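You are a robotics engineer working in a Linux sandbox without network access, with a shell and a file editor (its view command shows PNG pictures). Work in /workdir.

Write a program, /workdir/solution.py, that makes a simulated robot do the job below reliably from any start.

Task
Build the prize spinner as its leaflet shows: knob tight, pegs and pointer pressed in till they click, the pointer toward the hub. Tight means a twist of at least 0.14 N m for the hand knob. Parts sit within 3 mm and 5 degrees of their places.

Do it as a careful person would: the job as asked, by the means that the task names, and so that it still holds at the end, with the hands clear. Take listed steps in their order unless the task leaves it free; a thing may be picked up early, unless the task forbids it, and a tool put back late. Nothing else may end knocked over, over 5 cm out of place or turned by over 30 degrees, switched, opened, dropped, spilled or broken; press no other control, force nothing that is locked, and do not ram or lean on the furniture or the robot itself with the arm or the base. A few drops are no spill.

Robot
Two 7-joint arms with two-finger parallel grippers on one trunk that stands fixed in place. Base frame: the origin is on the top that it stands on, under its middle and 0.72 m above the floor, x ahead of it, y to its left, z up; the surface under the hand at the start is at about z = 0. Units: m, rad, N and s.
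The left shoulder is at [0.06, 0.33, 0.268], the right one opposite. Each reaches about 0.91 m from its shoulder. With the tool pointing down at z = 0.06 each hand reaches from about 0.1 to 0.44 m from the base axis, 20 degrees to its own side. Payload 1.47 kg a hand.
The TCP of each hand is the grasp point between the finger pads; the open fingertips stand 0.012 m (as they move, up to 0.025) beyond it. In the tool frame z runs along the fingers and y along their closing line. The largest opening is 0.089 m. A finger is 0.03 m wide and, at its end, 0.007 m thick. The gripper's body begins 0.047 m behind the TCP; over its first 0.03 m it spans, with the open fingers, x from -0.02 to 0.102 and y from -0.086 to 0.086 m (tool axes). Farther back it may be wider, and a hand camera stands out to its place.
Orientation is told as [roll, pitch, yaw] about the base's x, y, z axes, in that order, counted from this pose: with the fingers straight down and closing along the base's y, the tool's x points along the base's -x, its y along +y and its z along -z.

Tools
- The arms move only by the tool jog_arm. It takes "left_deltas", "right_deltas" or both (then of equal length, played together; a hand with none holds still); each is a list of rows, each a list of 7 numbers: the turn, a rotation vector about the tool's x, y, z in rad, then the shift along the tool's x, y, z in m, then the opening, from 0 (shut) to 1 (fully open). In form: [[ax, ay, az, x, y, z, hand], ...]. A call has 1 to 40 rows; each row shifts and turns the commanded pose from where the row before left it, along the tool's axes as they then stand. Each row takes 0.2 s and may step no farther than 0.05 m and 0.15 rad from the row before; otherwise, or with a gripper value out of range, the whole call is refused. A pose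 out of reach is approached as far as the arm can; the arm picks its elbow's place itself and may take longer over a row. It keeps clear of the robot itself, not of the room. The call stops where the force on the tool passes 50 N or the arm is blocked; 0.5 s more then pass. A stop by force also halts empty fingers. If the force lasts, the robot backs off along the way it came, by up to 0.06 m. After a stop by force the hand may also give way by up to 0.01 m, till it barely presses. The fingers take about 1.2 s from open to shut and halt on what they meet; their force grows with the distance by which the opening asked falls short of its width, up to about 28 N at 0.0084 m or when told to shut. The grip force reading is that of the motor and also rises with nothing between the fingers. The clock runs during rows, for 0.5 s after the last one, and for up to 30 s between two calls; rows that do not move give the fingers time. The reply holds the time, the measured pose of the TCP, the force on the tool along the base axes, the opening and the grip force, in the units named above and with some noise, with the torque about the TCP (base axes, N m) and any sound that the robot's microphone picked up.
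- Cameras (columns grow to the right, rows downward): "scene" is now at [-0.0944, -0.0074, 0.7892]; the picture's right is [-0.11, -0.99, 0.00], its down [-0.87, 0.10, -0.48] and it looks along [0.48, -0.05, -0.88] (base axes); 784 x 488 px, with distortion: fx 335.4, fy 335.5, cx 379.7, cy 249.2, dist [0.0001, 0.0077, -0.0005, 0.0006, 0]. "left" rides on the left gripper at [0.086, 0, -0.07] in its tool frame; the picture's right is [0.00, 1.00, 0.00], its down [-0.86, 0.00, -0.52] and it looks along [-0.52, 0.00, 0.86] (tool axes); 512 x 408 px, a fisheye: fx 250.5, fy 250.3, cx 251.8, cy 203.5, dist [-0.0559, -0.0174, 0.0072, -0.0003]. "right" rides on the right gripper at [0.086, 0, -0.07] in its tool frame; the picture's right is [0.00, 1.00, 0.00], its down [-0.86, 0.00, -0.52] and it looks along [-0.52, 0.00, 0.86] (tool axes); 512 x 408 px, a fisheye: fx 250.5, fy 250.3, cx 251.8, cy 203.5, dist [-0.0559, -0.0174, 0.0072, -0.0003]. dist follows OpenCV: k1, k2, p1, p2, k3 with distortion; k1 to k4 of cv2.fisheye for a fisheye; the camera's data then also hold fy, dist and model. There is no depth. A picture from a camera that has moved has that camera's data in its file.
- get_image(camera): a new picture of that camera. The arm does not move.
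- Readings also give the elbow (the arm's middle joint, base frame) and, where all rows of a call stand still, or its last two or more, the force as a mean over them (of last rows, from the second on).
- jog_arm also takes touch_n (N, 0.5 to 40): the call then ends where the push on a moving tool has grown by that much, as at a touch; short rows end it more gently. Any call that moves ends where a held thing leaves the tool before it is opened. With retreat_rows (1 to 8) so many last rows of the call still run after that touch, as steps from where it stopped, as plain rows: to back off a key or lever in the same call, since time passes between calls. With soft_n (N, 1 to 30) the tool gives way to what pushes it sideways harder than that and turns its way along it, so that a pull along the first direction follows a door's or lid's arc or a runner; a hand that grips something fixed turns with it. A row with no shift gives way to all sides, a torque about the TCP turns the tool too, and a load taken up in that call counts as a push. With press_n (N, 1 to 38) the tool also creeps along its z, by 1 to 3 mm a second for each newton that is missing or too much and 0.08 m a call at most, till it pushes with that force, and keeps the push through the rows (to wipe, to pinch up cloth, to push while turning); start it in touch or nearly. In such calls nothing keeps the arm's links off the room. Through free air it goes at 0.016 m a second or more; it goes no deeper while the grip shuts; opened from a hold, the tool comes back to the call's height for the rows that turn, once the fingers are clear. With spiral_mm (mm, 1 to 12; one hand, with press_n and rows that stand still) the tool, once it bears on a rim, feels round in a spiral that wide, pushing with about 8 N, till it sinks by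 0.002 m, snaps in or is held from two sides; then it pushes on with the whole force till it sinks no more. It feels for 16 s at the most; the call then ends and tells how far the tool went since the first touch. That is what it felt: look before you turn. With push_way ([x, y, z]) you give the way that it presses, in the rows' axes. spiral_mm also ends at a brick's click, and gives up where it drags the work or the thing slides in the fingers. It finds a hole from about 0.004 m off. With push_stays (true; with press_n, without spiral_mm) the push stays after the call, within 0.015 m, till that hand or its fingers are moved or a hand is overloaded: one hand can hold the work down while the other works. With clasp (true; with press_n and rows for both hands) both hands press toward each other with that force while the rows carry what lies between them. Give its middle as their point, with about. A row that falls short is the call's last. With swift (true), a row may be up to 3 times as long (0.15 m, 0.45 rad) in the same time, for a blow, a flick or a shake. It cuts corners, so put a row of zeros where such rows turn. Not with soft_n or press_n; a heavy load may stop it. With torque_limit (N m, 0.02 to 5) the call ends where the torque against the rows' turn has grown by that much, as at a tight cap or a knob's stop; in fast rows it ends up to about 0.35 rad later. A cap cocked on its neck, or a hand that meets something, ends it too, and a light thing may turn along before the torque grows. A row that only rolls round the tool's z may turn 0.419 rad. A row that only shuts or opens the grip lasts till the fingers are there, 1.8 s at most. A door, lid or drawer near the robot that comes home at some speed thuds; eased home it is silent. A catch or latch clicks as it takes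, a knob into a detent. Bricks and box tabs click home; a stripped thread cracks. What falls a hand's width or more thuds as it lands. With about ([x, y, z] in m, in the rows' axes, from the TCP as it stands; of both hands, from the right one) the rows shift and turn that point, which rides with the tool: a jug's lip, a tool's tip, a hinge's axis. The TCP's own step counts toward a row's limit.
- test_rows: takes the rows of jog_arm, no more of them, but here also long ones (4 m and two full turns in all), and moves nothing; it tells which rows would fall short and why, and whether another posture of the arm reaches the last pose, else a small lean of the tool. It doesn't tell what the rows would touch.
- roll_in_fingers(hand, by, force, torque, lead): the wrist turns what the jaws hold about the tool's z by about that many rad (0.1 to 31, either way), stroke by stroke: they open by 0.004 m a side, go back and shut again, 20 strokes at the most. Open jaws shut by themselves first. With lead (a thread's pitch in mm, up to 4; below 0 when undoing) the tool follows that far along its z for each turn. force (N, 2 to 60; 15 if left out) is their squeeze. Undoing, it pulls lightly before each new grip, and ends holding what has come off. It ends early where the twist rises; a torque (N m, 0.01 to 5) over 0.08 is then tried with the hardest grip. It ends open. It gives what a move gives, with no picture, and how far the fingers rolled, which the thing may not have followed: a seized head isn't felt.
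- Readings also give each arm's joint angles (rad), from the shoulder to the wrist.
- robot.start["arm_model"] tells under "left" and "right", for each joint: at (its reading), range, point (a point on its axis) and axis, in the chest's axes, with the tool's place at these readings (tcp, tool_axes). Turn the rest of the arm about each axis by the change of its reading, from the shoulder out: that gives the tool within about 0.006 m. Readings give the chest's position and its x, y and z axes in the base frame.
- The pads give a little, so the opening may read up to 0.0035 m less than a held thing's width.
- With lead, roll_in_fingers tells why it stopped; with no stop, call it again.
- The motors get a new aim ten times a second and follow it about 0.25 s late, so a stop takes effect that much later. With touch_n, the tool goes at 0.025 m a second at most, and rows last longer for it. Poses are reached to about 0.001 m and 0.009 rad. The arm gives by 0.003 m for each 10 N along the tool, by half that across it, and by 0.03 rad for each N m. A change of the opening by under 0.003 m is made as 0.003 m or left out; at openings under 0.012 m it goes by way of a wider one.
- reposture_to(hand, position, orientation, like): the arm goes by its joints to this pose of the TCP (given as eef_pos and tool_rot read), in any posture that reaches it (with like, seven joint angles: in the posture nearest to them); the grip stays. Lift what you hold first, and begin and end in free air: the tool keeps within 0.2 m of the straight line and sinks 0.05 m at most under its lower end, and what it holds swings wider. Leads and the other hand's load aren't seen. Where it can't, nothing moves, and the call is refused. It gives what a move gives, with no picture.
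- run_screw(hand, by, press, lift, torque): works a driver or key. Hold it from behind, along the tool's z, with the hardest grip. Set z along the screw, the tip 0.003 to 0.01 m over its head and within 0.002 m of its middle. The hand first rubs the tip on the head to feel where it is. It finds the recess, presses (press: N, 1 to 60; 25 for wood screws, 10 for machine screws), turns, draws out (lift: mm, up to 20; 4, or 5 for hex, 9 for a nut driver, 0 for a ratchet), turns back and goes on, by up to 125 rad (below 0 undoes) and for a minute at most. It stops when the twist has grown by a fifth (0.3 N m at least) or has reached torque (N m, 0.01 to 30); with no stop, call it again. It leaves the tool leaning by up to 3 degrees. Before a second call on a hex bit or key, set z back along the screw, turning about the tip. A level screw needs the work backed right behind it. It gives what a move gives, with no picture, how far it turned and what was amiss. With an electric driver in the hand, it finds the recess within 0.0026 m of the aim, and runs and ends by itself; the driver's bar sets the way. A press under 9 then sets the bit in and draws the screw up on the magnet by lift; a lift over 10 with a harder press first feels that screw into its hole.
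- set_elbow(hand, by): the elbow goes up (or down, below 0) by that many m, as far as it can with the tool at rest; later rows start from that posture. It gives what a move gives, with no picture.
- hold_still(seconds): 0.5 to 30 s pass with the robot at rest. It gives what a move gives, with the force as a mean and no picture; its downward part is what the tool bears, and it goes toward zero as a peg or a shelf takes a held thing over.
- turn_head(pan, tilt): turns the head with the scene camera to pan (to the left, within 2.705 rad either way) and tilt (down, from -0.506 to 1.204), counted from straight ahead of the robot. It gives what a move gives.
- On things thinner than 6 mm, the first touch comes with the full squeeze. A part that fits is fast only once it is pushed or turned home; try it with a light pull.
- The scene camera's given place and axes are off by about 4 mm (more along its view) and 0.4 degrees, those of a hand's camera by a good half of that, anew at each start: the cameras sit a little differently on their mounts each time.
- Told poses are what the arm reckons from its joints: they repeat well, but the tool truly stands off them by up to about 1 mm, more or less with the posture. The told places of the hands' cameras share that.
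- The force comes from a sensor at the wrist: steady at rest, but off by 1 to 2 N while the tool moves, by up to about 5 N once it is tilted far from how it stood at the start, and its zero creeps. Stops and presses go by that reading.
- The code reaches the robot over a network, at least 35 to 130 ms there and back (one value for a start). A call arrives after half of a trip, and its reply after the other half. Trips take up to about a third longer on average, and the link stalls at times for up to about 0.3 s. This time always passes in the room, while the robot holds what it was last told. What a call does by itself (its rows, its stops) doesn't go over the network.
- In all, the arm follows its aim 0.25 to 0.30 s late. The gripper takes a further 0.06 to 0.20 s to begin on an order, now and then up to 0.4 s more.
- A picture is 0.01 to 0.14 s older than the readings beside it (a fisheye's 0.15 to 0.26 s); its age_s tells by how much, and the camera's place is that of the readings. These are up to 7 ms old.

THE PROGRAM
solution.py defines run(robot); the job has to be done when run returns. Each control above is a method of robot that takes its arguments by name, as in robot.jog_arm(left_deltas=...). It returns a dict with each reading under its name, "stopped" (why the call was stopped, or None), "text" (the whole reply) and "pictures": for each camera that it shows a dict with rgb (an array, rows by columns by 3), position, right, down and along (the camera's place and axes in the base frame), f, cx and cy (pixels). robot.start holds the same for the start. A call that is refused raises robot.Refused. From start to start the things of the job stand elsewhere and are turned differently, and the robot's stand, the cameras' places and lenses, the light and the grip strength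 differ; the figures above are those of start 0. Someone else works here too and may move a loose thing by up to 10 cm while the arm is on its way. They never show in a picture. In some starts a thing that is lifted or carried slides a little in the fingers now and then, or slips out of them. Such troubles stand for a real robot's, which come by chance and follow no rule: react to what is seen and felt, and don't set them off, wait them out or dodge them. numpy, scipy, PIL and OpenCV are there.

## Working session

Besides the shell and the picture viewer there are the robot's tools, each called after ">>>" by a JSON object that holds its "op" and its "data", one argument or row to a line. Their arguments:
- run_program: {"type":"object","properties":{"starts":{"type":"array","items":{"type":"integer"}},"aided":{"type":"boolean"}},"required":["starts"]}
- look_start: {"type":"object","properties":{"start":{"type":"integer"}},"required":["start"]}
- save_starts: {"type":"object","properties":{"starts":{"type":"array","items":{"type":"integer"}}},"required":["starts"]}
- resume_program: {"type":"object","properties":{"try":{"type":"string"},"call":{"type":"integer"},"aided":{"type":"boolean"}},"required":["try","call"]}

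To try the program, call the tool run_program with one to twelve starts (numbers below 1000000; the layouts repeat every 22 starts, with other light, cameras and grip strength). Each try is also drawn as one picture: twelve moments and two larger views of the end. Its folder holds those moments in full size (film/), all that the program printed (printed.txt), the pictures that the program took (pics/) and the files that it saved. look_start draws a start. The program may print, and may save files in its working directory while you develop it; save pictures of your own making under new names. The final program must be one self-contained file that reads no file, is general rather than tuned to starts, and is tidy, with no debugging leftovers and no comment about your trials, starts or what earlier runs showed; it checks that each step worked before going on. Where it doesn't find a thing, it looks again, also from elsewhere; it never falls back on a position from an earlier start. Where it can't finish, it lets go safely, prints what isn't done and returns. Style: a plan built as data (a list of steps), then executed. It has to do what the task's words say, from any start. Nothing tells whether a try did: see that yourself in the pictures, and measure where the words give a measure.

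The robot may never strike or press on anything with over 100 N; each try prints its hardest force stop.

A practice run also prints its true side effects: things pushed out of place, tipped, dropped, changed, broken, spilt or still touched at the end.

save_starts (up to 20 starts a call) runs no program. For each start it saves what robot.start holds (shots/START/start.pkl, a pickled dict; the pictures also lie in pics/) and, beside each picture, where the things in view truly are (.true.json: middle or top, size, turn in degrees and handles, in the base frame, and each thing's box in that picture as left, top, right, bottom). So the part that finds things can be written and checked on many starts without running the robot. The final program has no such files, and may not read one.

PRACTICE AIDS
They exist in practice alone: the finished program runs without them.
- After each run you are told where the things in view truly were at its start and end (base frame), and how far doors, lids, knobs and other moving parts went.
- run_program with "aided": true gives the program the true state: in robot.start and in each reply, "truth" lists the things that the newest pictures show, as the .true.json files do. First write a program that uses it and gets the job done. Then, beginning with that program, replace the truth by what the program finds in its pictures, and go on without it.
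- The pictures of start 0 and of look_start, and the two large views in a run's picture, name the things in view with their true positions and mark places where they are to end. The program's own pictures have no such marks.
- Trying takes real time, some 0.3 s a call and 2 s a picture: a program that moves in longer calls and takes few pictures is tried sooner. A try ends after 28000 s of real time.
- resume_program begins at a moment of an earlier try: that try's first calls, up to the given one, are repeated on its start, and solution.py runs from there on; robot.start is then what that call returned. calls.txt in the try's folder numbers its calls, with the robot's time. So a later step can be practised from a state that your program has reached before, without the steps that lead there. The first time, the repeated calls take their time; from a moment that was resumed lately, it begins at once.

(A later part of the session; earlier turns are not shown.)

```bash
cd /workdir && cat src/c_kit.py src/d_hands.py
```

```text
# ------------------------------------------------------------------- the kit

# Heights that things stand at.  RACK is the bottom of the rack's holes.
TABLE, BOARD, RACK, RAILS, RACK_TOP, DECK = 0.0, 0.012, 0.014, 0.020, 0.022, 0.036
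FLOORS = (BOARD, RACK_TOP, TABLE)

SLIDE = [5 * MM, 5 * MM, 0, 0, 0, 0]
SLIDE_AND_TURN = [5 * MM, 5 * MM, 0, 0, 0, 0.1]
ON_BOARD = [5 * MM, 5 * MM, 1 * MM, 0.003, 0.003, 0.1]
FREE = [10 * MM] * 3 + [0.05] * 3


@dataclass(eq=False)
class Part:
    """A piece of the kit.  Its origin lies on its axis, at its lower end."""
    name: str
    shape: Shape
    face: Prism             # the solid whose top face is searched for
    swatches: tuple         # (points, colour range) pairs that tell it from other things
    rests: tuple            # heights at which it may stand, the usual one first
    clarity: float          # the least support for a sighting
    width: float = 0.0      # between the pads
    grip_height: float = 0.0    # of the fingertips over its lower end
    bored: bool = False
    turns: tuple = (0.0,)   # the turns that are searched
    cell: float = 1 * MM        # the step of the search

    @property
    def height(self):
        return max(solid.top[0, 2] for solid in self.shape.solids)

    @property
    def eye(self):
        """The middle of the face that is searched for."""
        return UP * self.face.top[0, 2]

    @property
    def small(self):
        return self.cell <= MM

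    @property
    def round(self):
        return len(self.turns) == 1 and self.small


def swatch(corners, z, brightness, red, blue):
    """A colour relative to the board: ranges of brightness, log red/green and log blue/green."""
    return trace(corners, z, 100)[:, :3], np.array([brightness, red, blue])


def ring(name, radius, height, grip_height, rests, *colour):
    body = Prism(circle(radius), 0, height)
    shape = Shape([body], [trace(circle(4.1, 12), height)])
    face = swatch(circle(0.7 * radius, 12), height, *colour)
    return Part(name, shape, body, (face,), rests, 0.65, 2 * radius * MM, grip_height * MM, bored=True)


SECTOR = math.pi / 4
HOLES = np.array([0.080 * heading((k + 0.5) * SECTOR) + 0.009 * UP for k in range(8)])
SOCKET = np.array([0.113, 0.0, 0.0])


def make_wheel():
    disc, hub = Prism(circle(95, 72), 0, 9, 8), Prism(circle(17.8), 9, 26.6)
    marks = [trace(circle(4.25, 12), 26.6)]
    for hole in HOLES[:, :2] / MM:
        marks.append(trace(circle(3.5, 10, hole), 9))
        marks += [trace(np.outer(span, unit(hole)), 9, 4, False) for span in ((42, 74), (86, 92))]
    teal, red = ((0.4, 1.2), (-1.5, -0.45), (0.1, 0.7)), ((0.35, 1.2), (0.35, 1.3), (-0.1, 0.6))
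    spots = np.array([heading(a)[:2] * r for a in (-0.25, 0.25, math.pi - 0.25, math.pi + 0.25) for r in (62, 88)])
    swatches = tuple((np.c_[points, np.full(len(points), 9)] * MM, np.array(colour))
                     for points, colour in ((spots, teal), (spots[:, ::-1], red)))
    return Part("wheel", Shape([hub], marks, [disc]), disc, swatches, (BOARD,), 0.65, 0.035, 0.012, cell=2.5 * MM)


def make_plinth():
    slab = Prism(rectangle(-90, 140, -90, 90), -22, 0, 8)
    shape = Shape([slab, Prism(circle(3.85, 12), 0, 54.8)], [trace(rectangle(107.7, 118.3, -5.3, 5.3), 0, 1.5)])
    wood = swatch(circle(70, 12, (25, 0)), 0, (0.25, 0.8), (-0.15, 0.3), (0.05, 0.45))
    return Part("plinth", shape, slab, (wood,), (DECK,), 0.62, turns=np.radians(np.arange(-88, 90, 2)), cell=2.5 * MM)


def make_pointer():
    corners = np.array([[-24.6, 0], [-4.2, -10.9], [11.8, -7.9], [11.8, 7.9], [-4.2, 10.9]])
    head = Prism(corners, 52.5, 64, 2)
    shape = Shape([head, Prism(rectangle(-7.8, 7.8, -7.8, 7.8), 12.5, 52.5), Prism(rectangle(-5, 5, -5, 5), 0, 12.5, 2)])
    red = swatch(0.5 * corners, 64, (0.25, 1.1), (0.45, 1.8), (0, 0.6))
    return Part("pointer", shape, head, (red,), (RACK, *FLOORS), 0.6, 0.022, 0.0465, turns=np.radians(np.arange(-180, 180, 10)))


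def make_peg():
    body = Prism(circle(5.8), 8, 27.4, 1.5, domed=True)
    wood = swatch(circle(2.5, 6), 28.5, (0.12, 0.95), (-0.2, 0.5), (-0.3, 0.45))
    return Part("peg", Shape([body, Prism(circle(3.1, 16), 0, 8, 1.5)]), body, (wood,), (RACK, *FLOORS), 0.88, 0.0116, 0.013, cell=0.7 * MM)


def make_toppled_peg():
    shape = Shape([Prism(circle(5.8), 8, 28, 1.5), Prism(circle(3.1, 16), 0, 8, 1.5)])
    outline = Prism(rectangle(-10, 10, -5.8, 5.8), 0, 5.8, 1.5)
    wood = swatch(rectangle(-6, 6, -2, 2), 8, (0.1, 0.65), (-0.15, 0.5), (-0.3, 0.45))
    return Part("toppled peg", shape, outline, (wood,), FLOORS, 0.6, 0.0116, turns=np.radians(np.arange(0, 180, 12)))


def make_knob():
    body = Prism(circle(15.2), 10.6, 20.5)
    grey = [swatch(circle(r, 12), 20.5, (0.1, 0.75), (-0.35, 0.05), (0.15, 0.55)) for r in (2, 10)]
    return Part("knob", Shape([body], plain=[Prism(circle(8.5), 0, 10.6)]), body, tuple(grey), FLOORS, 0.6, 0.031, 0.009)


PLINTH, WHEEL, POINTER, PEG, KNOB = make_plinth(), make_wheel(), make_pointer(), make_peg(), make_knob()
COLLAR = ring("collar", 14.9, 14, 5, FLOORS, (1.0, 2.4), (-0.35, 0), (0.15, 0.55))
BEARING = ring("bearing", 11.6, 9, 2, FLOORS, (0.55, 2.2), (-0.35, 0), (0.15, 0.55))
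WASHER = ring("washer", 12.7, 4, 0, (RAILS, BOARD, TABLE), (0.25, 1.7), (-0.35, 0.35), (-1.5, 0.1))
TOPPLED, PEG_MIDDLE = make_toppled_peg(), UP * 0.018
RACK_SHAPE = Shape([Prism(circle(40), -20, 6.5)])


# ------------------------------------------------------------------- finding

def colours(view, points):
    """Brightness, log red/green and log blue/green at the points, relative to the board."""
    rgb = (view.sample(view.project(points)[None])[0].clip(0) + 2) / view.board_colour
    return np.c_[rgb.mean(1), np.log(rgb[:, [0, 2]] / rgb[:, [1]])]


def has_colours(view, part, pose, blinds=()):
    for points, limits in part.swatches:
        points = pose.place(points)
        points = points[view.shows(points, blinds)]
        if len(points) < 2:
            return False
        seen = colours(view, points)
        if np.mean(((seen >= limits[:, 0]) & (seen <= limits[:, 1])).all(1)) < 0.7:
            return False
    if part.bored:
        bore = colours(view, pose.place(trace(circle(1.5, 4), part.face.top[0, 2] / MM)[:, :3]))
        return bore[:, 0].min() < 0.55 * np.percentile(seen[:, 0], 20) or np.median(bore[:, 2]) > seen[:, 2].max() + 0.3
    return True


def outline_places(view, part, rest, middle, reach, count):
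    """Poses within reach of middle at which the picture's edges best follow the part's top face."""
    outline = part.face.top
    margin = math.ceil(np.linalg.norm(outline[:, :2], axis=1).max() / part.cell) + 1
    half = math.ceil(reach / part.cell) + margin
    offsets = np.arange(-half, half + 1) * part.cell
    grid = np.dstack([*np.meshgrid(middle[0] + offsets, middle[1] + offsets), np.full([len(offsets)] * 2, rest)])
    lifted = grid + UP * outline[0, 2]
    plan = cv2.GaussianBlur(view.sample(view.project(lifted)), (0, 0), 0.8)
    slope = cv2.Sobel(plan, cv2.CV_32F, 1, 0, scale=1 / 8) + 1j * cv2.Sobel(plan, cv2.CV_32F, 0, 1, scale=1 / 8)
    floor = (2 + 0.02 * plan.mean(2)) ** 2
    grain = view.frames(lifted) * (slope ** 2).sum(2) / ((abs(slope) ** 2).sum(2) + floor)
    grain = np.dstack([grain.real, grain.imag]).astype(np.float32)
    scores = []
    for angle in part.turns:
        points, along = outline[:, :3] @ turn(UP * angle).T, outline[:, 3:] @ turn(UP * angle).T
        across = -(along[:, 0] + 1j * along[:, 1]) ** 2
        stencil = np.zeros((2 * margin + 1, 2 * margin + 1, 2), np.float32)
        columns, rows = (np.round(points[:, :2] / part.cell).astype(int) + margin).T
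        np.add.at(stencil, (rows, columns), np.c_[across.real, across.imag] / len(points))
        scores.append(cv2.matchTemplate(grain, stencil, cv2.TM_CCORR))
    best, which = np.max(scores, axis=0), np.argmax(scores, axis=0)
    rows, columns = np.nonzero((best == cv2.dilate(best, np.ones((7, 7)))) & (best > 0.15))
    return [Pose(grid[rows[i] + margin, columns[i] + margin], turn(UP * part.turns[which[rows[i], columns[i]]]))
            for i in np.argsort(-best[rows, columns])[:count]]


def stand(pose):
    """The rack that hides the foot of a part standing in it."""
    return [(RACK_SHAPE, pose)] if abs(pose.at[2] - RACK) < MM else []


def settle_wheel(view, guess, spread, blinds=()):
    """Fits the wheel in the turn, nearest to that of guess, at which its colours come right."""
    best = clearest(fit([view], WHEEL.shape, guess.nudged(np.r_[0, 0, 0, UP * angle]), spread, 5, blinds)
                    for angle in np.radians([0, -15, 15, -7, 7, 22]))
    for sectors in (0, 1, -1, 2):
        pose = best.pose.nudged(np.r_[0, 0, 0, UP * sectors * SECTOR])
        if has_colours(view, WHEEL, pose, blinds):
            return Sighting(pose, best.support, best.count)
    return Sighting(guess, 0.0, 0)


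def find(view, part, middle, reach, blinds, rests, possible=bool):
    """The poses of all such parts that stand within reach of middle, the clearest first."""
    clarity = part.clarity - 0.15 * (reach < 0.03)
    spread = SLIDE if part.round else SLIDE_AND_TURN if part.small else ON_BOARD

    def merit(sighting):
        return sighting.support + 0.12 * (abs(sighting.pose.at[2] - part.rests[0]) < MM)

    def direction(sighting):
        return unit(sighting.pose.place(part.eye) - view.camera.at)

    found = []
    for rest in rests:
        for pose in filter(possible, outline_places(view, part, rest, middle, reach, 80 if part.small else 4)):
            if part is WHEEL:
                found.append(settle_wheel(view, pose, spread, blinds))
            elif has_colours(view, part, pose, blinds):
                found += [fit([view], part.shape, pose, spread, pixels, [*blinds, *stand(pose)]) for pixels in (3, 5)]
    distinct = []
    for sighting in sorted(found, key=merit, reverse=True):
        if (sighting.support > clarity and sighting.count >= 15 and has_colours(view, part, sighting.pose, blinds)
                and all(np.linalg.norm(direction(sighting) - direction(other)) > 0.05 for other in distinct)):
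            distinct.append(sighting)
    if distinct: print("    found", part.name, [(*np.round(s.pose.at / MM, 1).tolist(), round(s.support, 2)) for s in distinct])  #dbg
    return [sighting.pose for sighting in distinct]


def settle_toppled(views, pose, blinds):
    """Fits a peg, either way round and level or leaning, where a lying one seems to be."""
    guesses = (Pose(pose.place(TOPPLED.eye), turn(UP * (pose.yaw + half_turn)) @ turn(Y * tilt)) @ Pose(-PEG_MIDDLE)
               for half_turn in (0, math.pi) for tilt in np.radians([90, 60, 120]))
    return clearest(fit(views, TOPPLED.shape, guess, [3 * MM] * 3 + [0.15, 0.15, 0], 3, blinds) for guess in guesses)


def find_toppled(view, middle, reach, blinds, rests):
    """The sightings of pegs that lie or lean within reach of middle, the clearest first."""
    found = [settle_toppled([view], pose, blinds)
             for rest in rests for pose in outline_places(view, TOPPLED, rest, middle, reach, 40)
             if has_colours(view, TOPPLED, pose, blinds)]
    return sorted((sighting for sighting in found if sighting.support > TOPPLED.clarity and sighting.count >= 30),
                  key=lambda sighting: -sighting.support)


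# --------------------------------------------------------------------- hands

FULL_WIDTH = 0.0888
FINGERTIP = 0.0247      # how far the fingertips stand beyond the TCP
CLEAR_HEIGHT = 0.135    # all that stands on the board is lower than this
SIDEWAYS_GIVE = 0.3     # a loaded arm yields outward by this share of what it yields upward


@dataclass
class Load:
    part: Part
    hold: Pose          # the part in the tool's axes
    home: Pose          # where the part stood


class Hand:
    """One arm.  It keeps track of the pose that was commanded, as rows build on that."""

    def __init__(self, robot, side):
        self.robot, self.side = robot, side
        self.sign = 1 if side == "left" else -1
        self.shoulder = np.array([0.06, 0.33 * self.sign, 0.268])
        self.mount = np.zeros(6)
        self.camera_places = []     # the tool in the camera's axes, as told with each picture
        self.middles = []           # where the camera saw the middle between the fingers
        self.load = None
        self.lost_at = None         # where its load slipped out
        self.clicked = False
        self.read(robot.start)
        self.tare()
        self.opening = self.width
        self.aim = self.tool

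    def read(self, reply):
        side = self.side
        rotation = Rotation.from_euler("xyz", reply[side + "_tool_rot"]).as_matrix()
        self.tool = Pose(np.array(reply[side + "_eef_pos"]), rotation @ TOOL_DOWN)
        self.force = np.array(reply[side + "_ft_force"])
        self.torque = np.array(reply[side + "_wrist_torque"])
        self.width = reply[side + "_width"]
        self.squeeze = reply[side + "_grip_force"]
        self.joints = reply[side + "_joint angles"]
        self.stopped = reply["stopped"]
        self.clicked |= any(line.startswith("heard:") and ("snap" in line or "click" in line)
                            for line in reply["text"].splitlines())

    def tare(self):
        """From now on pressure and clicked tell what is new."""
        self.idle, self.clicked = self.force[2], False

    @property
    def pressure(self):
        """How hard the hand pushes down."""
        return self.force[2] - self.idle

    @property
    def carried(self):
        """Where the held part is."""
        return self.tool @ self.load.hold

    def holding_at(self, pose):
        """The tool's pose that puts the held part at pose."""
        return pose @ self.load.hold.inverse()

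    def shown_load(self, view):
        """The held part, if any, as something in the view's way."""
        return [(self.load.part.shape, view.tool @ self.load.hold)] if self.load else []

    def outward(self, point):
        return bearing(point - self.shoulder)

    def twist(self, pose, near=math.pi):
        """How far the wrist is wound at this pose; it reaches from about 0.3 to 5.9."""
        return near + wrap(tool_yaw(pose) - self.outward(pose.at) - near)

    def path(self, goal, step):
        """Poses on a straight line to goal, turning the way that the wrist can go."""
        start = self.aim
        twist_from = self.twist(start, math.pi + self.sign * self.joints[6])
        small = np.linalg.norm(turn_vector(start.axes.T @ goal.axes)) < 0.2
        twist_to = self.twist(goal, twist_from if small else math.pi)
        lean_from, lean_to = (turn_vector(swing(-UP, pose.axes[:, 2])) for pose in (start, goal))
        count = max(1, math.ceil(np.linalg.norm(goal.at - start.at) / step))
        while True:
            poses = []
            for share in np.linspace(0, 1, count + 1):
                at = start.at + share * (goal.at - start.at)
                yaw = self.outward(at) + twist_from + share * (twist_to - twist_from)
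                poses.append(Pose(at, turn(lean_from + share * (lean_to - lean_from)) @ downward(yaw)))
            if all(np.linalg.norm(turn_vector(a.axes.T @ b.axes)) < 0.145 for a, b in zip(poses, poses[1:])):
                return poses[1:]
            count += 1

    def jog(self, poses, **options):
        """Runs through the poses, one a row."""
        rows, before = [], self.aim
        for pose in poses:
            step = before.inverse() @ pose
            rows.append([*map(float, np.r_[turn_vector(step.axes), step.at]), min(1.0, self.opening / FULL_WIDTH)])
            before = pose
        for first in range(0, len(rows), 40):
            self.read(self.robot.jog_arm(**{self.side + "_deltas": rows[first:first + 40]}, **options))
            if self.stopped:
                break
        self.aim = self.tool if self.stopped or "press_n" in options else poses[-1]
        if self.load and self.opening == 0 and self.width < self.load.part.width / 2:
            part, self.load, self.lost_at = self.load.part, None, self.tool.at
            raise Trouble(f"the {part.name} slipped out of the fingers")

    def move(self, goal, step=0.04):
        """Goes to goal through free air and makes sure that it got there."""
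        for _ in range(3):
            self.jog(self.path(goal, step))
            if self.stopped:
                raise Trouble(f"the {self.side} arm was stopped: {self.stopped}")
            error = self.tool.at - goal.at
            error_turn = turn_vector(self.tool.axes @ goal.axes.T)
            if np.linalg.norm(error) < 1.8 * MM and np.linalg.norm(error_turn) < 0.015:
                self.aim = Pose(goal.at + 0.25 * error, turn(0.25 * error_turn) @ goal.axes)
                return
            print("   resync", self.side, error / MM, error_turn)  #dbg
            self.aim = self.tool
        raise Trouble(f"the {self.side} hand cannot reach {np.round(goal.at, 3)}")

    def feel_to(self, goal, newtons):
        """Goes slowly toward goal; tells whether it got there without meeting that force."""
        self.jog(self.path(goal, 0.004), touch_n=newtons)
        return not self.stopped

    def rise(self):
        """Goes straight up until the fingers and their load clear everything."""
        lowest = min(self.aim.at[2] - FINGERTIP, self.carried.at[2] if self.load else math.inf)
        if lowest < CLEAR_HEIGHT - 0.005:
            self.move(self.aim.shifted(UP * (CLEAR_HEIGHT - lowest)), 0.025)

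    def travel(self, goal, opening=None):
        """Goes up, across and down to goal."""
        turning = np.linalg.norm(turn_vector(self.aim.axes.T @ goal.axes)) > 0.3
        if turning or np.linalg.norm(level(goal.at - self.aim.at)) > 0.012:
            self.rise()
            self.opening = self.opening if opening is None else opening
            hang = max(FINGERTIP, self.tool.at[2] - self.carried.at[2] if self.load else 0)
            if goal.at[2] < CLEAR_HEIGHT + hang - 0.005:
                self.move(Pose(level(goal.at) + UP * (CLEAR_HEIGHT + hang), goal.axes))
        self.opening = self.opening if opening is None else opening
        self.move(goal, 0.03)

    def tap_in(self, mouth, depth):
        """Finds the close fit that the held part enters at mouth by light taps around it; tells whether it is in."""
        self.move(self.holding_at(mouth.shifted(UP * 2 * MM)), 0.01)
        self.tare()
        middle = self.aim.shifted(0.5 * level(mouth.at - self.carried.at))
        sink, taps, lift = 3 * MM, 0, []
        while taps < 36:
            spot = middle.shifted(sunflower(taps) - UP * sink)
            self.jog([spot.shifted(UP * height * MM) for height in lift] + [spot])
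            print("     tap", taps, np.round((self.carried.at - mouth.at) / MM, 1), round(self.pressure, 1))  #dbg
            if self.pressure > 1.5:
                sink, taps, lift = sink - MM * (self.pressure > 5), taps + 1, [4, 4, 2]
            elif mouth.at[2] - self.carried.at[2] < depth:
                sink, lift = sink + 1.2 * MM, []
            else:
                return True
        self.ease(5 * MM)
        return False

    def push(self, anchor, line, step):
        """Presses down step by step, keeping the tool's point anchor on the plumb line through line.

        Yields that point's height after each step.
        """
        stiff = 0.0
        while True:
            before = self.tool.place(anchor)
            astray = level(line - before)
            astray[abs(astray) < 0.5 * MM] = 0
            give = SIDEWAYS_GIVE * stiff * step * heading(self.outward(line))
            self.jog([self.aim.shifted(0.6 * astray - give - UP * step)])
            if self.stopped:
                raise Trouble(f"the {self.side} arm was stopped: {self.stopped}")
            height = self.tool.place(anchor)[2]
            stiff = np.clip(1 - (before[2] - height) / step, 0, 1) * (self.pressure > 1.5)
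            print("     push z %.2f F %.1f side %s f %s" % (height / MM, self.pressure, np.round((self.tool.place(anchor) - line)[:2] / MM, 2), self.force[:2]))  #dbg
            yield height

    def wring(self):
        """Twists the held part to and fro about its upright axis, which eases a tight fit."""
        axis = Pose(self.carried.at)
        arm = axis.inverse() @ self.aim
        self.jog([axis.spun(angle) @ arm for angle in (0.08, 0.14, 0.04, -0.08, -0.14, -0.04, 0)])
        print("     push z %.2f F %.1f side [0 0] f [0 0]" % (self.carried.at[2] / MM, self.pressure))  #dbg

    def tug(self, height):
        """Lifts the held part by up to height, but stops if it is held fast; tells whether it is."""
        self.ease()
        start = self.aim
        for share in np.linspace(0, 1, round(height / (1.4 * MM)) + 1)[1:]:
            self.jog([start.shifted(UP * height * share)])
            print("     tug %.1f %.1f" % ((self.tool.at[2] - start.at[2]) / MM, self.pressure))  #dbg
            if self.pressure < -2:
                self.jog(self.path(start, 3 * MM))
                return True
        return False

    def ease(self, up=0.0):
        """Takes the load off the arm by asking for the pose that it has."""
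        self.jog([self.tool.shifted(UP * up * share) for share in ((0.2, 0.5, 1) if up else (0,))])

    def grip(self, opening):
        self.opening = opening
        self.jog([self.aim])

    def release(self, margin=0.012):
        part, self.load = self.load.part, None
        self.grip(part.width + margin)

    def roll(self, **options):
        self.read(self.robot.roll_in_fingers(hand=self.side, **options))
        self.aim, self.opening = self.tool, self.width

    def look(self):
        """A picture at rest.  The camera's pose is told more finely than the tool's, so the view goes by that."""
        time.sleep(0.45)
        picture = self.robot.get_image(camera=self.side)["pictures"][self.side]
        camera = told_pose(picture)
        self.camera_places.append(camera.inverse() @ self.tool)
        tool = Pose(np.mean([place.at for place in self.camera_places], axis=0),
                    Rotation.from_matrix([place.axes for place in self.camera_places]).mean().as_matrix())
        view = View(picture, camera @ tool, self.mount)
        middle = finger_middle(view, self.width) if self.load else None
        if middle is not None:
            self.middles.append(middle)
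        view.blinds.append((finger_shape(self.width), view.tool))
        return view
```

```bash
cd /workdir && sed -n 1,330p src/e_work.py
```

```text
# ------------------------------------------------------------------ the work

SEATS = {"collar": 0.0, "bearing": 0.014, "wheel": 0.023, "washer": 0.050, "knob": 0.055}    # over the deck
AXLE_SHOULDER, AXLE_TIP = 0.0548, 0.062
AXLE = Shape([Prism(circle(3.85, 16), 0, 54.8, 1.5)])
LEAN = 0.2              # lets a hand work close to its shoulder
STATION = -1.5 * SECTOR     # where on the wheel, seen from the axle, the pegs are pressed in
ROCKING = 0.04          # the wheel tips by this angle under a peg that is pressed in
NUDGE = [1 * MM, 1 * MM, 0, 0, 0, 0]
TURNING = [0, 0, 0, 0, 0, 0.05]
SPINNING = [3 * MM, 3 * MM, 0.1 * MM, 0.002, 0.002, 0.1]
HOLE = Shape([], [trace(circle(3.5, 24), 0)])
SOCKET_RIM = Shape([], [PLINTH.shape.marks])
PEG_DEPTH, TENON_DEPTH = 0.008, 0.012
FAR_LIMIT = 0.52        # the hands stay short of this, as the leaflets stand beyond the board
PEG_TILT = 0.26         # a tilted peg dips into its hole from farther off
RIM_DEPTH = 3.0 * MM    # how far the rocking wheel's rim sinks under a peg
HOLDING = 0.36          # a peg stays put in the fingers up to this share of their squeeze
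TIGHT = 0.18            # N m, with a margin over what is asked


class Workshop:
    """What is known about the kit, and the skills that build it."""

    def __init__(self, robot):
        self.hands = {side: Hand(robot, side) for side in ("left", "right")}
        self.plinth = None
        self.wheel = None           # its pose, once it is on the axle
        self.stack = []             # the parts on the axle
        self.pegged = set()         # the holes that hold a peg
        self.proud = None           # the hole whose peg has not clicked yet
        self.pointer = None         # its pose, once it is in the socket
        self.sighted = {}           # where loose parts were last seen
        self.height_error = 0.0     # by how much the wheel seems too high
        self.peg_offsets = []       # how far beside its hole's seen place each peg went in
        self.failed_grasps = 0

    # ---- looking

    def seat(self, part):
        return self.plinth.shifted(UP * SEATS[part.name])

    def peg_seat(self, hole):
        return self.wheel @ Pose(HOLES[hole] - UP * PEG_DEPTH)

    def built(self):
        """The shapes and poses of what has been fitted so far."""
        return ([(part.shape, self.wheel if part is WHEEL else self.seat(part)) for part in self.stack]
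                + [(PEG.shape, self.peg_seat(hole)) for hole in self.pegged])

    def tops(self):
        """The heights of the spinner's faces that a loose part may have come to rest on."""
        return [self.plinth.at[2]] + ([self.wheel.place(WHEEL.eye)[2]] if self.wheel else [])

    def bears(self, pose):
        """Whether a part at pose would stand on what is below it."""
        x, y, _ = self.plinth.inverse().place(pose.at)
        if self.wheel and math.hypot(x, y) < 0.095:
            free = all(np.linalg.norm(level(pose.at - self.peg_seat(hole).at)) > PEG.width for hole in self.pegged)
            return free and abs(pose.at[2] - self.tops()[1]) < 3 * MM
        if -0.09 < x < 0.14 and abs(y) < 0.09:
            return abs(pose.at[2] - self.tops()[0]) < 3 * MM
        return pose.at[2] < RACK_TOP + 3 * MM

    def rests(self, part):
        return [*part.rests, *self.tops()] if part.small else part.rests

    def loose(self, view, part, middle, reach, rests=None):
        """The poses of the loose parts of this kind within reach of middle."""
        return find(view, part, middle, reach, self.built(), rests or self.rests(part), self.bears if part.small else bool)

    def lookout(self, hand, target, twist, height=0.2, lean=None):
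        """A pose from which the hand's camera looks down on target."""
        yaw = hand.outward(target) + twist
        at = level(target) + 0.03 * heading(yaw) + UP * height
        at[0] = np.clip(at[0], 0.27, FAR_LIMIT - 0.12)
        cramped = np.linalg.norm(level(at - hand.shoulder)) < 0.24
        return Pose(at, downward(yaw, LEAN * cramped * math.cos(twist) if lean is None else lean))

    def overlook(self, hand):
        """Goes to where the hand's camera sees the whole spinner."""
        hand.travel(self.lookout(hand, self.plinth.at, 0.7, 0.21), None if hand.load else FULL_WIDTH)

    def search(self, hand, part, around):
        """Looks for a loose part, first near around and then from other places."""
        for dx, dy, twist in ((0, 0, 0.6), (0, 0.1, 0.6), (0, -0.1, 0.6), (-0.05, 0, 1.5), (0.08, 0, 1.5)):
            hand.travel(self.lookout(hand, around + [dx, dy, 0], twist), FULL_WIDTH)
            view = hand.look()
            found = self.loose(view, part, view.camera.at, 0.22)
            if found:
                self.sighted[part.name] = sorted(found, key=lambda pose: abs(pose.at[2] - part.rests[0]) < 3 * MM)
                return
        raise Trouble(f"the {part.name} is nowhere to be seen")

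    def calibrate(self, hand, wheel):
        """Learns how the hand's camera sits, from four views of the wheel."""
        views = []
        for twist, lean in ((0.7, 0.3), (0.7, -0.2), (2.0, 0.0), (1.35, 0.0)):
            hand.travel(self.lookout(hand, wheel.at, twist, max(0.165, wheel.at[2] + 0.12), lean), FULL_WIDTH)
            views.append(hand.look())
        mount, wheel, miss = calibrate(views, WHEEL.shape, wheel)
        print("  calibrate", hand.side, mount[:3] / MM, np.degrees(mount[3:]), wheel.at / MM, np.degrees(wheel.tilt), miss)  #dbg
        if miss > 0.35 or np.linalg.norm(mount[:3]) > 0.01:
            raise Trouble("the views of the wheel do not agree")
        hand.mount = mount
        return wheel

    def follow(self, hand, view):
        """Updates where the spinner stands from a view; tells by how much it had moved."""
        before, held = self.plinth, hand.shown_load(view)
        if self.wheel:
            blinds = held + [item for item in self.built() if item[0] is not WHEEL.shape]
            sighting = clearest(fit([view], WHEEL.shape, self.wheel.spun(angle), SPINNING, 5, blinds)
                                for angle in (0, -0.04, 0.04))
            if sighting.support < 0.7:
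                sighting = settle_wheel(view, self.wheel, SPINNING, blinds)
            found = [sighting.pose] if sighting.support > 0.6 else find(view, WHEEL, before.at, 0.13, held, [self.wheel.at[2]])
            if not found:
                raise Trouble("the wheel is not to be seen on the axle")
            self.wheel = Pose(level(found[0].at) + UP * self.wheel.at[2]).spun(found[0].yaw)
            self.plinth = Pose(level(self.wheel.at) + UP * before.at[2], before.axes)
        else:
            sighting = fit([view], PLINTH.shape, before, ON_BOARD, 5, held + self.built())
            found = [sighting.pose] if sighting.support > 0.55 else find(view, PLINTH, before.at, 0.13, held, [DECK])
            if not found:
                raise Trouble("the plinth is not to be seen")
            self.plinth = Pose(found[0].at).spun(found[0].yaw)
            self.plinth = fit([view], AXLE, self.plinth, [0.5 * MM, 0.5 * MM, 0, 0, 0, 0], 2, held + self.built()).pose
        print("   follow", found[0].at / MM, "yaw %.2f tilt %.2f sup %.2f" % (np.degrees(found[0].yaw), np.degrees(found[0].tilt), sighting.support), sighting.count)  #dbg
        return np.linalg.norm(level(self.plinth.at - before.at))

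    def survey(self, hand):
        """Sees afresh where the spinner stands and which holes hold a peg; gives the view."""
        self.overlook(hand)
        view = hand.look()
        self.follow(hand, view)
        if self.wheel:
            held = hand.shown_load(view)
            self.plinth = clearest(fit([view], PLINTH.shape, self.plinth.spun(angle), TURNING, 5, held + self.built())
                                   for angle in np.radians(np.arange(-45, 46, 3))).pose
            blinds = held + self.built()[:len(self.stack)]
            for hole in range(len(HOLES)):
                empty = fit([view], HOLE, Pose(self.wheel.place(HOLES[hole])), NUDGE, 2, blinds).support
                taken = fit([view], PEG.shape, self.peg_seat(hole), NUDGE, 2, blinds).support
                print("   survey", hole, hole in self.pegged, "%.2f %.2f" % (empty, taken))  #dbg
                if empty > 0.85 and taken < 0.5:
                    self.pegged.discard(hole)
                elif taken > 0.85 and empty < 0.7:
                    self.pegged.add(hole)
            self.proud = self.proud if self.proud in self.pegged else None
            print("   plinth yaw %.2f" % np.degrees(self.plinth.yaw))  #dbg
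        return view

    def check_hold(self, hand, view, lifted=True):
        """Updates how the held part sits in the fingers."""
        part, hold = hand.load.part, hand.load.hold
        before = view.tool @ hold.shifted(Y * (np.median(hand.middles or [0.0]) - hold.at[1]))
        spread = np.array([2 * MM, 0, 0, 0, 0.02, 0 if part.round else 0.03])
        if part is WHEEL:
            spread = np.array([2 * MM, 2 * MM, 0, 0.01, 0.01, 0.03])
        sighting = clearest(fit([view], part.shape, before, spread, reach) for reach in (3, 8))
        # A part that has slid down in the fingers shows as if it had come toward the camera.
        toward_camera = (sighting.pose.place(part.eye) - before.place(part.eye)) @ view.tool.axes[:, 0]
        if lifted and (toward_camera > 1.3 * MM or sighting.support < 0.5):
            print("   slid?", toward_camera / MM, sighting.support)  #dbg
            spread[[0, 2]] = 0.3 * MM, 5 * MM
            slid = clearest(fit([view], part.shape, before.shifted(UP * -drop * MM), spread, 5) for drop in (2, 5, 8))
            sighting = slid if slid.support > sighting.support - 0.1 else sighting
        change = before.inverse() @ sighting.pose  #dbg
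        print("   hold", part.name, (sighting.pose.at - before.at) @ view.tool.axes / MM, np.degrees(turn_vector(change.axes)), "sup %.2f" % sighting.support, sighting.count, "tw %.2f" % (toward_camera / MM))  #dbg
        if sighting.support < 0.4:
            raise Trouble(f"the {part.name} does not sit right in the fingers")
        hand.load.hold = view.tool.inverse() @ sighting.pose

    # ---- picking up and putting back

    def grasps(self, hand, part, pose):
        """The tool's poses and openings for taking the part at pose, the handiest first."""
        yaws = hand.outward(pose.at) + np.arange(0.6, 3.7, 0.35)
        lean = LEAN * (part is PEG or np.linalg.norm(level(pose.at - hand.shoulder)) < 0.23)
        if part is POINTER:
            yaws, lean = [pose.yaw + math.pi], 0.0
        elif part is WASHER and abs(pose.at[2] - RAILS) < 3 * MM:
            yaws, lean = [self.plinth.yaw + math.pi, *yaws], 0.0
        height = max(part.grip_height, 1 * MM + 0.015 * math.sin(lean)) + 5 * MM
        for aside, margin in ((0, 0.026), (0, 0.01), (0.007, 0.01), (-0.007, 0.01)):
            for yaw in yaws:
                axes = downward(yaw, lean)
                at = UP * height - axes[:, 2] * (FINGERTIP - 5 * MM) + aside * heading(yaw)
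                yield Pose(pose.at + at, axes), part.width + margin

    def choose_grasp(self, hand, part, pose, neighbours):
        """The handiest grasp that the hand comes down to freely; after a failed grasp, the next one."""
        def hits(tool, opening):
            points = tool.place(hand_points(opening))
            blocked = points[:, 0] > FAR_LIMIT
            for shape, place in [(PLINTH.shape, self.plinth), *self.built(), *neighbours]:
                back = place.inverse()
                blocked |= shape.hides(back.place(points), back.place(pose.at + UP * 10), 2 * MM)
            return blocked.sum()

        grasps = list(self.grasps(hand, part, pose))
        counts = np.array([hits(*grasp) for grasp in grasps])
        best = np.flatnonzero(counts == counts.min())
        print("   grasp: %d free, hits %d, first %d" % (len(best), counts.min(), best[0]))  #dbg
        return grasps[best[3 * self.failed_grasps % len(best)]]

    def approach(self, hand, part, pose):
        """Measures a sighted part from two sides, and stops over it; gives its pose and the grasp, if it is there."""
        over = UP * (part.height - part.grip_height + 0.02)
        hand.travel(self.lookout(hand, pose.at, 1.5, 0.18), part.width + 0.026)
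        far = hand.look()
        first = self.loose(far, part, pose.at, 0.025)
        if not first:
            return None
        pose = first[0]
        neighbours = [(kind.shape, other) for kind in (PEG, POINTER, KNOB) for other in self.loose(far, kind, pose.at, 0.07)
                      if np.linalg.norm(level(other.at - pose.at)) > 0.01]
        grasp, _ = self.choose_grasp(hand, part, pose, neighbours)
        hand.travel(grasp.shifted(over))
        near = hand.look()
        second = self.loose(near, part, pose.at, 0.02)
        if second and part.small:
            foot = crossing([far, near], [pose.place(part.eye), second[0].place(part.eye)]) - part.eye
            print("   foot", foot / MM)  #dbg
            misses = abs(np.array(self.rests(part)) + self.height_error - foot[2])
            misses[0] -= 2 * MM
            second = self.loose(near, part, foot, 0.008, [self.rests(part)[misses.argmin()]])
        if not second:
            return None
        pose = Pose(second[0].at).spun(second[0].yaw)
        grasp, opening = self.choose_grasp(hand, part, pose, neighbours)
        hand.travel(grasp.shifted(over), opening)
        return pose.shifted(UP * self.height_error * (pose.at[2] < self.tops()[0] - MM)), grasp

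    def take(self, hand, part, pose, grasp):
        """Goes down to the grasp and lifts the part; tells whether the hand has it."""
        opening = hand.opening
        if hand.feel_to(grasp, 6):
            hand.grip(0.0)
            print("  gripped", hand.width, (hand.tool.at - grasp.at) / MM)  #dbg
            if -0.004 < hand.width - part.width < 0.0025:
                view = hand.look()
                pose = pose.spun(wrap(tool_yaw(view.tool) - pose.yaw) * part.round)
                hold = view.tool.inverse() @ pose
                hand.load, hand.lost_at = Load(part, hold.shifted(-Y * hold.at[1]), pose), None
                print("   centred by", hold.at[1] / MM)  #dbg
                if part is not PEG:
                    self.check_hold(hand, view, lifted=False)
        if not hand.load:
            hand.grip(opening)
        hand.rise()
        return bool(hand.load)

    def pick(self, hand, part):
        """Takes up a loose part, unless the hand holds it already."""
        if hand.load:
            return
        around = np.array([0.32, 0.28 * hand.sign, 0.0]) if hand.lost_at is None else hand.lost_at
        for _ in range(6):
            if not self.sighted.get(part.name):
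                self.search(hand, part, around)
            pose = self.sighted[part.name].pop(0)
            found = self.approach(hand, part, pose)
            if found and self.take(hand, part, *found):
                self.failed_grasps = 0
                return
            self.failed_grasps += bool(found)
            around, self.sighted[part.name] = pose.at, []
        raise Trouble(f"the {part.name} could not be picked up")

    def put_back(self, hand):
        """Sets down what the hand holds where it was taken, and clears the hand away."""
        if hand.load:
            home = hand.load.home
            hand.travel(hand.holding_at(home.shifted(UP * 0.02)))
            if hand.load.part.rests[0] == RACK and abs(home.at[2] - self.height_error - RACK) < MM:
                hand.tap_in(home.shifted(UP * (RACK_TOP - RACK)), 3 * MM)
            hand.feel_to(hand.aim.shifted(UP * (home.at[2] - hand.carried.at[2] - 0.5 * MM)), 2.5)
            hand.release(0.006)
        hand.rise()

    def park(self, hand):
        hand.travel(self.lookout(hand, np.array([0.3, 0.28 * hand.sign, 0.0]), 0.7, 0.22))

    # ---- the steps

    def prepare_left(self, hand):
        self.search(hand, WHEEL, np.array([0.35, 0.25, 0.0]))
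        self.sighted["wheel"] = [Pose(level(self.calibrate(hand, self.sighted["wheel"][0]).at) + UP * BOARD)]

    def find_plinth(self, hand):
        self.plinth = None
        self.search(hand, PLINTH, np.array([0.31, -0.04, 0.0]))
        self.plinth = self.sighted["plinth"][0]

    def prepare_right(self, hand):
        self.park(self.hands["left"])
        wheel = self.calibrate(hand, self.wheel)
        self.wheel = Pose(wheel.at).spun(wheel.yaw)
        self.plinth = Pose(wheel.at - UP * SEATS["wheel"], self.plinth.axes)
        self.height_error = self.plinth.at[2] - DECK

    def over_axle(self, hand, height):
        """The held part's pose on the axle's line, at that height over the deck."""
        upright = Pose(self.plinth.at + UP * height)
        if hand.load.part is WHEEL:
            pose = upright.spun(self.plinth.yaw)
            if 0.6 < hand.twist(hand.holding_at(pose)) < 3.5:
                return pose
        return upright.spun(hand.outward(upright.at) + 1.35 - tool_yaw(hand.holding_at(upright)))

    def line_up(self, hand):
        """Brings the held part just over the axle's tip."""
        for _ in range(3):
            tool = hand.holding_at(self.over_axle(hand, AXLE_TIP + 0.015))
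            if hand.load.part is WHEEL:
                hand.travel(tool.shifted(Y * 0.13 + UP * 0.04))
                view, known = hand.look(), self.plinth
                if self.follow(hand, view) < 2.5 * MM:
                    self.plinth = known
                self.check_hold(hand, view)
                hand.travel(hand.holding_at(self.over_axle(hand, AXLE_TIP + 0.015)))
                break
            hand.travel(tool)
            view = hand.look()
            self.check_hold(hand, view)
            if self.follow(hand, view) < 5 * MM:
```

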